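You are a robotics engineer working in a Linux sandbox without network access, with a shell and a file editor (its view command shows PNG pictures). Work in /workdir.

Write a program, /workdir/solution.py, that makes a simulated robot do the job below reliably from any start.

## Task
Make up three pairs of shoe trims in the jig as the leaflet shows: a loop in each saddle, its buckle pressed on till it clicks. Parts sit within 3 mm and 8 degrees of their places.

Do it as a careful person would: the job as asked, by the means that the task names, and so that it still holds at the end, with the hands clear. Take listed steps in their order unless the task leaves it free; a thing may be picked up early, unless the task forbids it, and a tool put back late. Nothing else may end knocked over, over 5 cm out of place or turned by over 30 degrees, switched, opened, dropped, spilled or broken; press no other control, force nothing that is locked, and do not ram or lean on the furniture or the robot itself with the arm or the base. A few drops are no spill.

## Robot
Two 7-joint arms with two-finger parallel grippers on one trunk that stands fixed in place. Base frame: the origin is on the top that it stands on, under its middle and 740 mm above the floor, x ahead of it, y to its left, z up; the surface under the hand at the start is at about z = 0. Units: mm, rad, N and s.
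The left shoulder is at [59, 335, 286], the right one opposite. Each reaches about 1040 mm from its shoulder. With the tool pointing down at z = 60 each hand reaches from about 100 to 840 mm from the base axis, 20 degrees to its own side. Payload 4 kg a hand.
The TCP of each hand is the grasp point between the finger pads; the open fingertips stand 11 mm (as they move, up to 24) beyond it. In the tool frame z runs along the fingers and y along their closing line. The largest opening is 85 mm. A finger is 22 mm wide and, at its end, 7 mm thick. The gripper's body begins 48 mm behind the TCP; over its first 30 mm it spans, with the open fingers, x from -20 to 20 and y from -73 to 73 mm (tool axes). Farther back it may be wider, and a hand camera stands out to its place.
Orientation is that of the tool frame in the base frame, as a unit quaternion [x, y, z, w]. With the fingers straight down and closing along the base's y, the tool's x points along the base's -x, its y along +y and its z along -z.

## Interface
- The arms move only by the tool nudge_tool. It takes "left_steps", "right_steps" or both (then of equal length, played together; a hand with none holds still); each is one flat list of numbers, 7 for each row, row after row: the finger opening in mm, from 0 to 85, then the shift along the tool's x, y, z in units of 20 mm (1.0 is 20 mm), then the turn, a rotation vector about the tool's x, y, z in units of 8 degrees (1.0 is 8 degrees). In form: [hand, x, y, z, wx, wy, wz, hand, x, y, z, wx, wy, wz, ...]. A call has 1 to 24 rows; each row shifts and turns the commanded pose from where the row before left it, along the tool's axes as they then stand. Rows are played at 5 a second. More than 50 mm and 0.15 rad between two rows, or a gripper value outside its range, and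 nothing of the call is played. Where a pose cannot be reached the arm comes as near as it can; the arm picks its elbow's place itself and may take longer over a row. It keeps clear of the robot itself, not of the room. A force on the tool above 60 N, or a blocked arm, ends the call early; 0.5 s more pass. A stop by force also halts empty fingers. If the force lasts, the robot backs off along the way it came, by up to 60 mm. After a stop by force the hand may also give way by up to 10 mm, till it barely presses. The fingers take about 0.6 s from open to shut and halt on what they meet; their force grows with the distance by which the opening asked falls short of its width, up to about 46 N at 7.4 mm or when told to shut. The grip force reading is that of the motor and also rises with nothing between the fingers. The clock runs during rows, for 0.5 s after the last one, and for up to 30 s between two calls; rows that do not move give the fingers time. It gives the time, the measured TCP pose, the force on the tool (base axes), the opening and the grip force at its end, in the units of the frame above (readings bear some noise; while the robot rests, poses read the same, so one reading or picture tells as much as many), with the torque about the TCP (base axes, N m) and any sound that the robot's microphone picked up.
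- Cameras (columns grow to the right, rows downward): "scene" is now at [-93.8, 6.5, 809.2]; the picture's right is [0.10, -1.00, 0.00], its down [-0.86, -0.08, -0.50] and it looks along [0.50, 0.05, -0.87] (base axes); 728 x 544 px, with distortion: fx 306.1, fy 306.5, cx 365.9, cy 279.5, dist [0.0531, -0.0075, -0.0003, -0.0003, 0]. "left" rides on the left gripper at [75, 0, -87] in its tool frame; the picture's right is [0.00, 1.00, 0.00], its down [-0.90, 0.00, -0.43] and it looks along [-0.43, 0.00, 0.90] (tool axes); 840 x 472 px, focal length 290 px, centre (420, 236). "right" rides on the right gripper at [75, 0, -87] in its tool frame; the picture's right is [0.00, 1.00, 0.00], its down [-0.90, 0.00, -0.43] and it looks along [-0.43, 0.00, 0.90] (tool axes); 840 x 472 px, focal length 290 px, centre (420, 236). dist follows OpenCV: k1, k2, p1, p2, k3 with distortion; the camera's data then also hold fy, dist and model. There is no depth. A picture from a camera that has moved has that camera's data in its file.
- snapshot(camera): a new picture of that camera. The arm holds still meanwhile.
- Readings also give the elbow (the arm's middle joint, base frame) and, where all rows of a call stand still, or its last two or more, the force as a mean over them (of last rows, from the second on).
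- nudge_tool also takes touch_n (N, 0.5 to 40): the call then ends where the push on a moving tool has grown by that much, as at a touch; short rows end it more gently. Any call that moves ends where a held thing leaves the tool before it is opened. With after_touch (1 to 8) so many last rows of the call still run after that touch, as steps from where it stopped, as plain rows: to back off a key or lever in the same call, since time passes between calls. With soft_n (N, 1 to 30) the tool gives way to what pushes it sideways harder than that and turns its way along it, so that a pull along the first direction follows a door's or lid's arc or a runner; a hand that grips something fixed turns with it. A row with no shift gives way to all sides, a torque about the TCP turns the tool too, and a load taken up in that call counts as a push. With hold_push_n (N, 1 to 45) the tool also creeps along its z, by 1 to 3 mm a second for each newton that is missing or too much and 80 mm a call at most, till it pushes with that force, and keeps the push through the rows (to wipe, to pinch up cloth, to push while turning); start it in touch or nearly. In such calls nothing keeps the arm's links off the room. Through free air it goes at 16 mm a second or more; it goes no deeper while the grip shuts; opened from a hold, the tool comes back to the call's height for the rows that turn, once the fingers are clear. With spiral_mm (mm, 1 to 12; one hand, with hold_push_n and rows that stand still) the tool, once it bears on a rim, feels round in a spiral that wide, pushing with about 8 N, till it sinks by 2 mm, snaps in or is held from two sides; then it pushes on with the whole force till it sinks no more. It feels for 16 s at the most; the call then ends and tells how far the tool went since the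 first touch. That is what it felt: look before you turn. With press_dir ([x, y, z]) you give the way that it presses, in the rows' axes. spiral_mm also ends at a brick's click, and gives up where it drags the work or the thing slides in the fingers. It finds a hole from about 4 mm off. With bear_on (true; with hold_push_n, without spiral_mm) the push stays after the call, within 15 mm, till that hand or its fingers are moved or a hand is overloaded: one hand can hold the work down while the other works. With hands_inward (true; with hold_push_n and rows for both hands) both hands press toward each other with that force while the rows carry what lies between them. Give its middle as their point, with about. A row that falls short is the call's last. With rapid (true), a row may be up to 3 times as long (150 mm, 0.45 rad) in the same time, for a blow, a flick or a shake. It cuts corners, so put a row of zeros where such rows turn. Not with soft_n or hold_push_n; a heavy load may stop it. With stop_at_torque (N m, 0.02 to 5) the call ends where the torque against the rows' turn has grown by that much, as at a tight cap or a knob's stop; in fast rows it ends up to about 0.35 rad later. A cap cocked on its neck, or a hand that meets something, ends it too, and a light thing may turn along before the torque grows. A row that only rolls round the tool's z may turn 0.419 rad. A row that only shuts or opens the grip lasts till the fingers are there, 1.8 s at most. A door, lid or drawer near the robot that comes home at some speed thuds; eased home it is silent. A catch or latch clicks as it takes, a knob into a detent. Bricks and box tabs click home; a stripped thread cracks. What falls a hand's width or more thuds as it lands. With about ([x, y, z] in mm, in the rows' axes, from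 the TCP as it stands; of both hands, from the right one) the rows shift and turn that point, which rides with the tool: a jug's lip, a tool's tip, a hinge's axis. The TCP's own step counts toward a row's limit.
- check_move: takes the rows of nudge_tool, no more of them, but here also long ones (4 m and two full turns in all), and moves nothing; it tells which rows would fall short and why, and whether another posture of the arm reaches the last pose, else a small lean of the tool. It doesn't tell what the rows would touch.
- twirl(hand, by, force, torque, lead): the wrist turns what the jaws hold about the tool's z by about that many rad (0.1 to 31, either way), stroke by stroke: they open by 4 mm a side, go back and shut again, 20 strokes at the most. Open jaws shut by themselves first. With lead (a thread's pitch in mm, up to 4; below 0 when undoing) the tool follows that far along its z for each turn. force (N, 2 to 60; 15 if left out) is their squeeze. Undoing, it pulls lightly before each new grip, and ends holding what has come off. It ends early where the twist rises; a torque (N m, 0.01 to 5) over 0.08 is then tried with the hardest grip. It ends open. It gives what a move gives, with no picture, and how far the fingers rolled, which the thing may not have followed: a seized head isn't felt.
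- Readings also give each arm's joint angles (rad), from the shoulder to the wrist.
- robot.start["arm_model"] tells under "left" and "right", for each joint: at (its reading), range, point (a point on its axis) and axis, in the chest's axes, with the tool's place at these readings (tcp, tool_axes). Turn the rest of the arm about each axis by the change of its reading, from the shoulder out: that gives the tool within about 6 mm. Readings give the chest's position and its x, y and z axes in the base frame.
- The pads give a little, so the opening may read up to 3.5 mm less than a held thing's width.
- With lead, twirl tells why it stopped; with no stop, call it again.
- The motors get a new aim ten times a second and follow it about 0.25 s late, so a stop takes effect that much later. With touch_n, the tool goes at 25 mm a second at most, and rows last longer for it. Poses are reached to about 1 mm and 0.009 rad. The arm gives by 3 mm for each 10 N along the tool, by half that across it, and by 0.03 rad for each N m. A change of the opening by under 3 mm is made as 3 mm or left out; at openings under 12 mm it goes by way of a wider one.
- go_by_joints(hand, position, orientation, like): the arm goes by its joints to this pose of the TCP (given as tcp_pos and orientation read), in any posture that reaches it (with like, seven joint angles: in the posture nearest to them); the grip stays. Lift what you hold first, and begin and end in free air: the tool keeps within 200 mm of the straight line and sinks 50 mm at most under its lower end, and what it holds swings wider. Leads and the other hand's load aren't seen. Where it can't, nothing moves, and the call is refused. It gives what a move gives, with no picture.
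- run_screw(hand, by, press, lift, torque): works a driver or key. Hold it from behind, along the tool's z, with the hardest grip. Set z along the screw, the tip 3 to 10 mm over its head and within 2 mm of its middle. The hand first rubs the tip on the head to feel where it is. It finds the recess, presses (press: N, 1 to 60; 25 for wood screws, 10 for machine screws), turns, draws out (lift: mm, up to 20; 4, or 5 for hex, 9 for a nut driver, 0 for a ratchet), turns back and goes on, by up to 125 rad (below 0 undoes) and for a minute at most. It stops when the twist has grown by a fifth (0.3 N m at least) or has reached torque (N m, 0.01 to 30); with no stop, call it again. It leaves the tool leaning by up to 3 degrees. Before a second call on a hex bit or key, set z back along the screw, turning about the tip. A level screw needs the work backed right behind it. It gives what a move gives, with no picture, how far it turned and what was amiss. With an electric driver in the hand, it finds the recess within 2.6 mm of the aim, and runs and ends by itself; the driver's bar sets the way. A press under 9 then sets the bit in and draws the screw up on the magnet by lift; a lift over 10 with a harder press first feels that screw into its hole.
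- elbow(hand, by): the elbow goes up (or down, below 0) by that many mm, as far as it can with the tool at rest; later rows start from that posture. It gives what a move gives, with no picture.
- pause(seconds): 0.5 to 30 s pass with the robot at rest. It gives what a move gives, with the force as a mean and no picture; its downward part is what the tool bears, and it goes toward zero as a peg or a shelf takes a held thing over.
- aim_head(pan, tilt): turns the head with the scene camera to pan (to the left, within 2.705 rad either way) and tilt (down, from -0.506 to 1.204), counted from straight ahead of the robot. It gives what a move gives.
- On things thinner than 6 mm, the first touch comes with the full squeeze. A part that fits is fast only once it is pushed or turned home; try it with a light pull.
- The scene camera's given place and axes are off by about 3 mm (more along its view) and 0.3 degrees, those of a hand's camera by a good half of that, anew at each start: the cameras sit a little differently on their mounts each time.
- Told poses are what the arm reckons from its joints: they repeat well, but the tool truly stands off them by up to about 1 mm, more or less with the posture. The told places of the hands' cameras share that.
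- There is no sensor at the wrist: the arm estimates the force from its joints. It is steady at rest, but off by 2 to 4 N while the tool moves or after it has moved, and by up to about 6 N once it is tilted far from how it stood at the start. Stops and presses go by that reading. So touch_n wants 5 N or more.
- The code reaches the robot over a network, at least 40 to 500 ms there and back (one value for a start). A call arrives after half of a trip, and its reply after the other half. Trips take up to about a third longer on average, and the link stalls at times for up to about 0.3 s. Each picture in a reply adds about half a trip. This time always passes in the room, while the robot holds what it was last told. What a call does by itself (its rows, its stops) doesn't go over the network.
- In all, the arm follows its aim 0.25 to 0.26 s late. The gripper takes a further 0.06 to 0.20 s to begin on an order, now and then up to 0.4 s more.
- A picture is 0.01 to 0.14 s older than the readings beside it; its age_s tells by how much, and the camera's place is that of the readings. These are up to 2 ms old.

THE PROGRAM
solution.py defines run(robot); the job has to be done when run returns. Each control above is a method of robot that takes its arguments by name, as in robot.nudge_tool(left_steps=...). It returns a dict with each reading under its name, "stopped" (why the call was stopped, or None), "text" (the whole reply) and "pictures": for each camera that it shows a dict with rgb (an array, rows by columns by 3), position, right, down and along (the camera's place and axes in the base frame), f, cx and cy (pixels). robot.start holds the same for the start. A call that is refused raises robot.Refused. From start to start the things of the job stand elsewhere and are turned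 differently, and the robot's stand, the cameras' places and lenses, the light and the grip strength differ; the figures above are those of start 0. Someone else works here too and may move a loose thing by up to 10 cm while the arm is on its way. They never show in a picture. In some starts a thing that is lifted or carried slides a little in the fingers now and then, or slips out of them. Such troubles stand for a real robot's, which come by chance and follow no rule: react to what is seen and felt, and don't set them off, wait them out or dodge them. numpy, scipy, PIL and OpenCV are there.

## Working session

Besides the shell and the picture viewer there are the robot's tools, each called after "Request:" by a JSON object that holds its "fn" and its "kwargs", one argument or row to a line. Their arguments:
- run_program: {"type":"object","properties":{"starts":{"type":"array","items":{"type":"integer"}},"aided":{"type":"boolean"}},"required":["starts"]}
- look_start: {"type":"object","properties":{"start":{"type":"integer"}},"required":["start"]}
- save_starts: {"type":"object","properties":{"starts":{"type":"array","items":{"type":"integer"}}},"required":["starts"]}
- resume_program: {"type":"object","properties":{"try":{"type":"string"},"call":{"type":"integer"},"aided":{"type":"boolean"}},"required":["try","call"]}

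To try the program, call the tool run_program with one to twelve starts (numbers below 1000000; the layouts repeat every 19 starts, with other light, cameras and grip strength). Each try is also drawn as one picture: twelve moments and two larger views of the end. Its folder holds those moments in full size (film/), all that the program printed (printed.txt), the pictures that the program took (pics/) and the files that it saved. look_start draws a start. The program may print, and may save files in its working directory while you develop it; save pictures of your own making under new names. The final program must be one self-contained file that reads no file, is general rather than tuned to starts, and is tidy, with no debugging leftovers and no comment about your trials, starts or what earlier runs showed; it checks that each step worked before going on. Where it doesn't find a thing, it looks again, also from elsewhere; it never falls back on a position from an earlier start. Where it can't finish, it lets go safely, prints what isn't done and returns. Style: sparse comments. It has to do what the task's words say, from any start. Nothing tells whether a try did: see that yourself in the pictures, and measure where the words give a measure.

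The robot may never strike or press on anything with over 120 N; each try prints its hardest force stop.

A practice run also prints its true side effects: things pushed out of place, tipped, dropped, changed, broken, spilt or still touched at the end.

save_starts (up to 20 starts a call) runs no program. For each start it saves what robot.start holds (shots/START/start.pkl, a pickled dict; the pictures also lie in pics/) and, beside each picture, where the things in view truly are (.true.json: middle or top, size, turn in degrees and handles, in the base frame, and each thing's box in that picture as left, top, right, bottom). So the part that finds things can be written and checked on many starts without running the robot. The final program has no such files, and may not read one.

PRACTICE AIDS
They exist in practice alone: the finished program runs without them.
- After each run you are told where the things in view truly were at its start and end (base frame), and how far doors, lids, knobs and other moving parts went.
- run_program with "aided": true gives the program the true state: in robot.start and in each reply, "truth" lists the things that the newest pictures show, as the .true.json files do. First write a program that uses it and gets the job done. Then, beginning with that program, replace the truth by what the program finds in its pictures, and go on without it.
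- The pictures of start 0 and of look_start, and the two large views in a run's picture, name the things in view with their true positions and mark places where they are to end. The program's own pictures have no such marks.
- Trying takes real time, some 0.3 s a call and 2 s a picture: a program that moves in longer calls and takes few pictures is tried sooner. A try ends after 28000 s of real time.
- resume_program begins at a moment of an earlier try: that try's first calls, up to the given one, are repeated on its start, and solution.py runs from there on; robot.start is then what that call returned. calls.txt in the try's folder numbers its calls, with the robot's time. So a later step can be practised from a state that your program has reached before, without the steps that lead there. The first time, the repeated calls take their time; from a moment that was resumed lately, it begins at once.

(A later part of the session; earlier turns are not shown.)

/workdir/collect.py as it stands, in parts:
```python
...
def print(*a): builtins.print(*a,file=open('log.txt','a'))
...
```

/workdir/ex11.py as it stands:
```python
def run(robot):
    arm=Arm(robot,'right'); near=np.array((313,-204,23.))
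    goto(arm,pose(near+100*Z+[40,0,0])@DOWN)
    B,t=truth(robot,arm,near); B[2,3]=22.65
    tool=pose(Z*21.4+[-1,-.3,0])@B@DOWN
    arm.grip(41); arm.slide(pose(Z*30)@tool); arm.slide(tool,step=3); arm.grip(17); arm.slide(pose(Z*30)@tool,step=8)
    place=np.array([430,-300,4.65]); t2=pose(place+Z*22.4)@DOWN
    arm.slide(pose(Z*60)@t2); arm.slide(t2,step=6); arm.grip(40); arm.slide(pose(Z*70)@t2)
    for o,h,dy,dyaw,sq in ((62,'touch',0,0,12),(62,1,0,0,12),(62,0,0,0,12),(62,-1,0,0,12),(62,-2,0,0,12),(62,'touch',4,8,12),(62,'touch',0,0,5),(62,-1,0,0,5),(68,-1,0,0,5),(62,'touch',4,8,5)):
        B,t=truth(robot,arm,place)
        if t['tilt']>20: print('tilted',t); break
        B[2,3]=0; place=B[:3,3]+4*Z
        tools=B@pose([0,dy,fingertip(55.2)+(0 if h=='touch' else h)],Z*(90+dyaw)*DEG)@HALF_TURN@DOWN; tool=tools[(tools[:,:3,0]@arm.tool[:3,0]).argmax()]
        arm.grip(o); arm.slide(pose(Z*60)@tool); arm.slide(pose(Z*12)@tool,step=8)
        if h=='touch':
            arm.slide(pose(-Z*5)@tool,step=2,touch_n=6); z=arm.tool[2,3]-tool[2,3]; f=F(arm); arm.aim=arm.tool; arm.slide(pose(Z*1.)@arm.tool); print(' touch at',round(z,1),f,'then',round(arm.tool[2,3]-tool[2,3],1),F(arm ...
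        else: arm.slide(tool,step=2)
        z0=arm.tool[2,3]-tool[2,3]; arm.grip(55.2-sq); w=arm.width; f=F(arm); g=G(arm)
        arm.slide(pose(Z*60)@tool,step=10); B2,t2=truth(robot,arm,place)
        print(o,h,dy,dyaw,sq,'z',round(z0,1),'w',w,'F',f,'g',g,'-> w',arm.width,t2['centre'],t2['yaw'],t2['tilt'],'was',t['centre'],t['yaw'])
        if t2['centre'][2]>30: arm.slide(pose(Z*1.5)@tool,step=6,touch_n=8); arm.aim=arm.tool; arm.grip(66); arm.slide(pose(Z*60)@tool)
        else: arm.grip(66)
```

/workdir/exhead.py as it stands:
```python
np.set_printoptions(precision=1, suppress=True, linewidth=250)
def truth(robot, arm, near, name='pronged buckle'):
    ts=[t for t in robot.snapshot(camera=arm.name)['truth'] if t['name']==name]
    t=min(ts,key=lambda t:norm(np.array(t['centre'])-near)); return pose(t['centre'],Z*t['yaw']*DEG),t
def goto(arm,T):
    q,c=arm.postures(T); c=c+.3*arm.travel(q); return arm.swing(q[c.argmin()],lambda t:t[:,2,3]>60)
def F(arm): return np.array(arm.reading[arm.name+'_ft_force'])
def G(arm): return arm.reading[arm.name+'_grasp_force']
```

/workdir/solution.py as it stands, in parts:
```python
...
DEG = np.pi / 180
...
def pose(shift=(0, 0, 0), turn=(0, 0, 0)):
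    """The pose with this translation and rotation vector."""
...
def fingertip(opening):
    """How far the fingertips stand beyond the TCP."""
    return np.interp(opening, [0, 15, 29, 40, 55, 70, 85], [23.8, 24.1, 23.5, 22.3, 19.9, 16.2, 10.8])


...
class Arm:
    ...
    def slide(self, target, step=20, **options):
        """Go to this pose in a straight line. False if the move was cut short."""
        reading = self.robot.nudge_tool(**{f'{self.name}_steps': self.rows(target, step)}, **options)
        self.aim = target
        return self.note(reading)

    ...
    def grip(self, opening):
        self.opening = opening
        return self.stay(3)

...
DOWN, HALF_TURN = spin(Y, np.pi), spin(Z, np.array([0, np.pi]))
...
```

View /workdir/runs/029_start0/film.png

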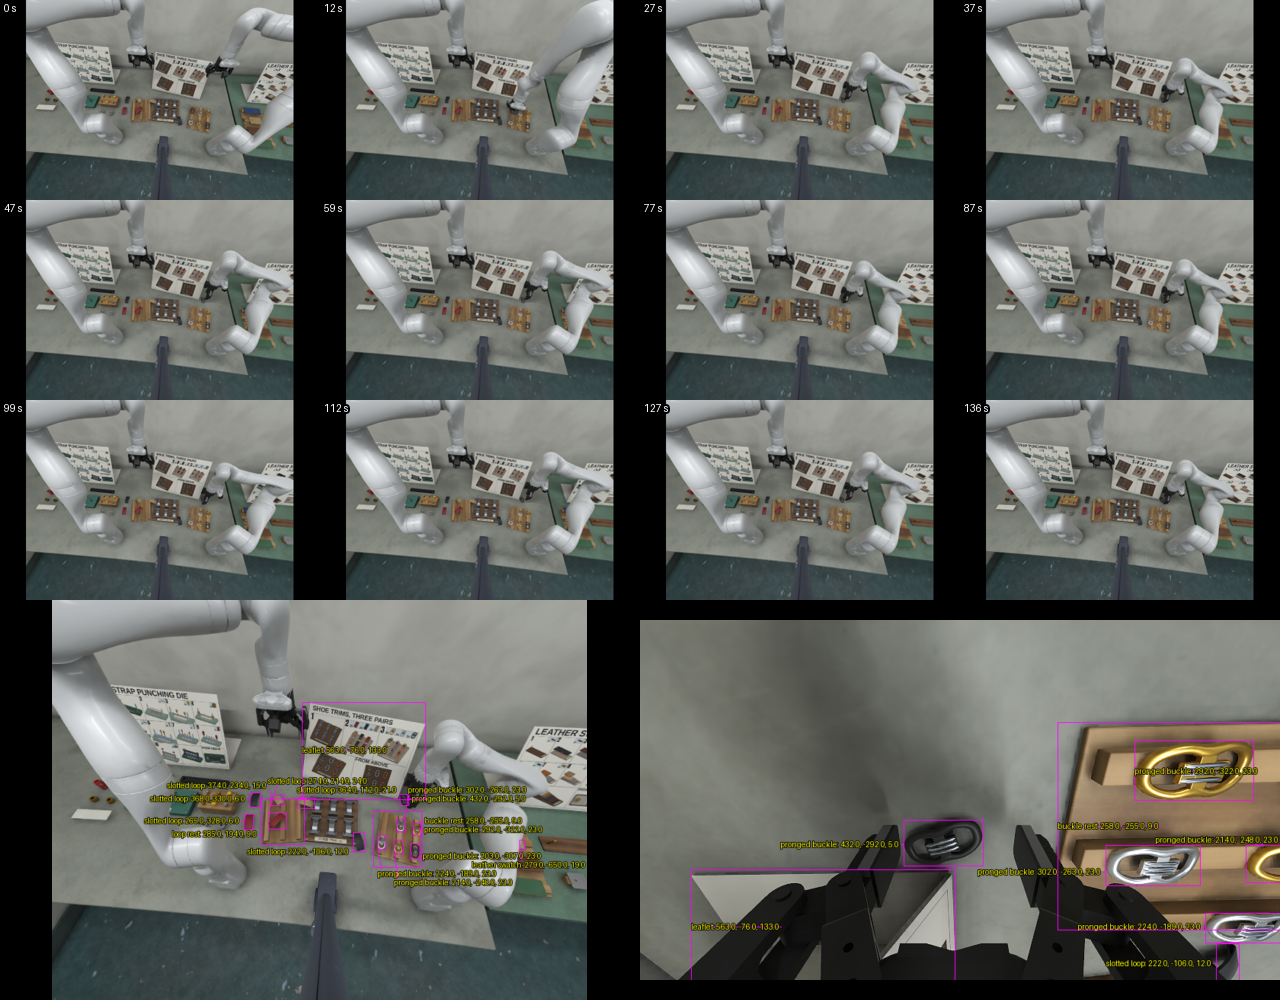

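```bash
cd /workdir && sed -i 's/place=np.array(\[430,-300,4.65\])/place=np.array([350,-430,4.65])/' ex11.py && cat src/p[1-7]*.py exhead.py ex11.py > solution.py
```

```text
(no output)
```

Request:
{"fn": "run_program", "kwargs": {
  "starts": [0],
  "aided": true
}}

```text
start 0: the program ran to its end; ended at 133 s after 105 calls; force stops 2, the hardest at 74 N; side effects: none; picture: runs/030_start0/film.png
truly, at the start (base frame, mm): slotted loop middle [364.0, 112.0, 21.0], turned -100.0 degrees; slotted loop middle [374.0, 234.0, 15.0], turned -141.0 degrees; slotted loop middle [222.0, -106.0, 12.0], turned 19.0 degrees; slotted loop middle [368.0, 330.0, 6.0], turned 0.0 degrees; slotted loop middle [274.0, 214.0, 24.0], turned 145.0 degrees; slotted loop middle [265.0, 328.0, 6.0], turned -172.0 degrees; pronged buckle middle [203.0, -307.0, 23.0], turned -12.0 degrees; pronged buckle middle [313.0, -204.0, 23.0], turned -11.0 degrees; pronged buckle middle [224.0, -189.0, 23.0], turned -10.0 degrees; pronged buckle middle [302.0, -263.0, 23.0], turned -9.0 degrees; pronged buckle middle [214.0, -248.0, 23.0], turned -8.0 degrees; pronged buckle middle [292.0, -322.0, 23.0], turned -7.0 degrees; leaflet middle [562.0, -81.0, 133.0], turned -100.0 degrees; buckle rest middle [258.0, -255.0, 9.0], turned -100.0 degrees; loop rest middle [285.0, 194.0, 9.0], turned -81.0 degrees; gauge peg middle [355.0, 416.0, 45.0], turned -90.0 degrees
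truly, at the end (base frame, mm): slotted loop middle [364.0, 112.0, 21.0], turned -100.0 degrees; slotted loop middle [374.0, 234.0, 15.0], turned -141.0 degrees; slotted loop middle [222.0, -106.0, 12.0], turned 19.0 degrees; slotted loop middle [368.0, 330.0, 6.0], turned 0.0 degrees; slotted loop middle [274.0, 214.0, 24.0], turned 145.0 degrees; slotted loop middle [265.0, 328.0, 6.0], turned -172.0 degrees; pronged buckle middle [203.0, -307.0, 23.0], turned -12.0 degrees; pronged buckle middle [310.0, -426.0, 5.0], turned 7.0 degrees; pronged buckle middle [224.0, -189.0, 23.0], turned -10.0 degrees; pronged buckle middle [302.0, -263.0, 23.0], turned -9.0 degrees; pronged buckle middle [214.0, -248.0, 23.0], turned -8.0 degrees; pronged buckle middle [292.0, -322.0, 23.0], turned -7.0 degrees; buckle rest middle [258.0, -255.0, 9.0], turned -100.0 degrees; leather swatch middle [357.0, -650.0, 19.0], turned -90.0 degrees; swatch rest middle [240.0, -650.0, 9.0], turned -90.0 degrees; leather swatch middle [201.0, -650.0, 19.0], turned -90.0 degrees
 touch at 13.3 [ 0.3 -1.8 -0.3] then 14.7 [-0.9 -0.7  0.7]
62 touch 0 0 12 z 14.7 w 43.7 F [-0.9 -0.7  0.6] g 0.1 -> w 43.7 [351.0, -431.0, 5.0] 0.0 0 was [351.0, -431.0, 5.0] 0.0
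62 1 0 0 12 z -2.9 w 53.3 F [-8.5  1.9 34.9] g 44.6 -> w 43.2 [342.0, -429.0, 5.0] 2.0 7 was [351.0, -431.0, 5.0] 0.0
62 0 0 0 12 z -2.2 w 53.3 F [-5.   1.7 37.9] g 44.4 -> w 42.1 [341.0, -429.0, 5.0] 2.0 0 was [342.0, -430.0, 5.0] 2.0
62 -1 0 0 12 z -2.5 w 53.3 F [-10.2   1.7  42.7] g 41.6 -> w 42.9 [338.0, -428.0, 5.0] 2.0 0 was [341.0, -429.0, 5.0] 2.0
62 -2 0 0 12 z 0.6 w 46.8 F [-3.4  2.9 31.1] g 19.7 -> w 43.2 [336.0, -429.0, 5.0] -1.0 0 was [338.0, -428.0, 5.0] 2.0
 touch at -1.0 [ 1.6 -0.7  2.4] then -0.1 [ 0.8 -1.4  2.3]
62 touch 4 8 12 z -0.1 w 43.2 F [ 1.1 -0.7  6.2] g 1.2 -> w 43.2 [330.0, -432.0, 5.0] 8.0 0 was [336.0, -429.0, 5.0] -1.0
 touch at -1.3 [ 0.6 -0.3  4.5] then -1.0 [ 0.6 -1.1  2.7]
62 touch 0 0 5 z -1.0 w 50.7 F [-1.1 -1.9  8.2] g 1.7 -> w 50.4 [323.0, -428.0, 5.0] 7.0 1 was [329.0, -432.0, 5.0] 8.0
62 -1 0 0 5 z 1.1 w 50.4 F [ 1.6 -1.1  3.2] g 0.2 -> w 50.4 [315.0, -427.0, 5.0] 7.0 0 was [323.0, -428.0, 5.0] 7.0
68 -1 0 0 5 z 1.5 w 50.4 F [ 2.5 -1.1  5.5] g 0.7 -> w 50.4 [310.0, -426.0, 5.0] 7.0 0 was [315.0, -427.0, 5.0] 7.0
 touch at 12.8 [ 0.1 -1.6 -0.2] then 12.9 [ 0.1 -1.6  0. ]
62 touch 4 8 5 z 12.9 w 50.4 F [ 0.3 -0.5  1.2] g 0.1 -> w 50.4 [310.0, -426.0, 5.0] 7.0 0 was [310.0, -426.0, 5.0] 7.0
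```

```bash
cd /workdir && cat > ex12.py <<'E'
def run(robot):
    arm=Arm(robot,'right'); near=np.array((313,-204,23.))
    goto(arm,pose(near+100*Z+[40,0,0])@DOWN)
    B,t=truth(robot,arm,near); B[2,3]=22.65
    tool=pose(Z*21.4+[-1,-.3,0])@B@DOWN
    arm.grip(41); arm.slide(pose(Z*30)@tool); arm.slide(tool,step=3); arm.grip(17); arm.slide(pose(Z*30)@tool,step=8)
    place=np.array([360,-430,4.65]); t2=pose(place+Z*22.4)@DOWN
    arm.slide(pose(Z*60)@t2); arm.slide(t2,step=6); arm.grip(40); arm.slide(pose(Z*70)@t2)
    for o,ln,yc,zc,sq in ((26,12,-4,-1.6,8),(26,20,-4,-3.3,8),(26,8,-5,-.8,8),(26,12,-6,-1.6,8),(26,12,-2,-1.2,8),(26,12,-4,-.4,8),(26,12,-4,-3,8),(26,0,-11,1.5,8)):
        B,t=truth(robot,arm,place)
        if t['tilt']>20: print('tilted',t); break
        B[2,3]=4.65; place=B[:3,3].copy()
        tools=B@pose([0,yc,zc],X*ln*DEG)@pose([0,11,fingertip(21)],Z*90*DEG)@HALF_TURN@DOWN; tool=tools[(tools[:,:3,0]@Y).argmax()]
        arm.grip(o); goto(arm,pose(Z*60)@tool); arm.slide(pose(Z*12)@tool,step=8)
        ok=arm.slide(tool,step=2,touch_n=6)
        z0=arm.tool[2,3]-tool[2,3]; f0=F(arm); arm.grip(21-sq); w=arm.width; f=F(arm); g=G(arm)
        arm.slide(pose(Z*60)@arm.aim,step=10); B2,t2=truth(robot,arm,place)
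        print(o,ln,yc,zc,sq,ok,'z',round(z0,1),f0,'w',w,'F',f,'g',g,'-> w',arm.width,t2['centre'],t2['yaw'],t2['tilt'],'was',t['centre'],t['yaw'])
        if t2['centre'][2]>30: arm.slide(pose(Z*1.5)@tool,step=6,touch_n=8); arm.aim=arm.tool; arm.grip(26); arm.slide(pose(Z*60)@tool)
E
cat src/p[1-7]*.py exhead.py ex12.py > solution.py
```

```text
(no output)
```

Request:
{"fn": "run_program", "kwargs": {
  "starts": [0],
  "aided": true
}}

```text
start 0: the program ran to its end; ended at 112 s after 75 calls; force stops 0; side effects: none; picture: runs/031_start0/film.png
truly, at the start (base frame, mm): slotted loop middle [364.0, 112.0, 21.0], turned -100.0 degrees; slotted loop middle [374.0, 234.0, 15.0], turned -141.0 degrees; slotted loop middle [222.0, -106.0, 12.0], turned 19.0 degrees; slotted loop middle [368.0, 330.0, 6.0], turned 0.0 degrees; slotted loop middle [274.0, 214.0, 24.0], turned 145.0 degrees; slotted loop middle [265.0, 328.0, 6.0], turned -172.0 degrees; pronged buckle middle [203.0, -307.0, 23.0], turned -12.0 degrees; pronged buckle middle [313.0, -204.0, 23.0], turned -11.0 degrees; pronged buckle middle [224.0, -189.0, 23.0], turned -10.0 degrees; pronged buckle middle [302.0, -263.0, 23.0], turned -9.0 degrees; pronged buckle middle [214.0, -248.0, 23.0], turned -8.0 degrees; pronged buckle middle [292.0, -322.0, 23.0], turned -7.0 degrees; leaflet middle [562.0, -81.0, 133.0], turned -100.0 degrees; buckle rest middle [258.0, -255.0, 9.0], turned -100.0 degrees; loop rest middle [285.0, 194.0, 9.0], turned -81.0 degrees; gauge peg middle [355.0, 416.0, 45.0], turned -90.0 degrees
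truly, at the end (base frame, mm): slotted loop middle [364.0, 112.0, 21.0], turned -100.0 degrees; slotted loop middle [374.0, 234.0, 15.0], turned -141.0 degrees; slotted loop middle [222.0, -106.0, 12.0], turned 19.0 degrees; slotted loop middle [368.0, 330.0, 6.0], turned 0.0 degrees; slotted loop middle [274.0, 214.0, 24.0], turned 145.0 degrees; slotted loop middle [265.0, 328.0, 6.0], turned -172.0 degrees; pronged buckle middle [203.0, -307.0, 23.0], turned -12.0 degrees; pronged buckle middle [365.0, -428.0, 5.0], turned 0.0 degrees; pronged buckle middle [224.0, -189.0, 23.0], turned -10.0 degrees; pronged buckle middle [302.0, -263.0, 23.0], turned -9.0 degrees; pronged buckle middle [214.0, -248.0, 23.0], turned -8.0 degrees; pronged buckle middle [292.0, -322.0, 23.0], turned -7.0 degrees; buckle rest middle [258.0, -255.0, 9.0], turned -100.0 degrees; leather swatch middle [357.0, -650.0, 19.0], turned -90.0 degrees; leather swatch middle [279.0, -650.0, 19.0], turned -90.0 degrees; swatch rest middle [240.0, -650.0, 9.0], turned -90.0 degrees
26 12 -4 -1.6 8 False z 2.6 [-0.7  0.1  3.3] w 13.5 F [-0.7 -1.   7.3] g 0.6 -> w 13.5 [361.0, -430.0, 5.0] 0.0 0 was [361.0, -430.0, 5.0] 0.0
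26 20 -4 -3.3 8 False z 4.5 [-0.3  1.1  2.8] w 11.7 F [-0.3 -0.7  0.8] g 0.0 -> w 11.7 [363.0, -430.0, 5.0] 0.0 0 was [361.0, -430.0, 5.0] 0.0
26 8 -5 -0.8 8 True z 1.5 [-1.7 -0.4  5.3] w 14.0 F [1.  0.2 1.5] g 0.1 -> w 14.0 [362.0, -430.0, 5.0] 0.0 0 was [363.0, -430.0, 5.0] 0.0
26 12 -6 -1.6 8 True z 2.1 [ 0.3 -2.1  4.4] w 12.7 F [0.6 0.3 1.2] g 0.0 -> w 12.7 [360.0, -428.0, 5.0] 0.0 0 was [362.0, -430.0, 5.0] 0.0
26 12 -2 -1.2 8 False z 2.2 [-1.   0.1  2.8] w 12.7 F [-0.1 -0.8  7.4] g 0.1 -> w 12.7 [361.0, -428.0, 5.0] 0.0 0 was [360.0, -428.0, 5.0] 0.0
26 12 -4 -0.4 8 True z 1.3 [ 0.  -0.7  5.1] w 12.7 F [-0.2 -1.1 12. ] g 0.0 -> w 13.3 [362.0, -429.0, 5.0] -1.0 0 was [361.0, -428.0, 5.0] 0.0
26 12 -4 -3 8 False z 3.9 [-0.5 -2.8  2.7] w 13.3 F [-0.4 -2.7  5.4] g 0.3 -> w 13.3 [363.0, -428.0, 5.0] 0.0 0 was [362.0, -429.0, 5.0] -1.0
26 0 -11 1.5 8 True z -0.3 [-0.8 -0.2  1.2] w 13.3 F [-0.6 -1.   9. ] g 0.8 -> w 13.3 [365.0, -428.0, 5.0] 0.0 0 was [363.0, -428.0, 5.0] 0.0
```

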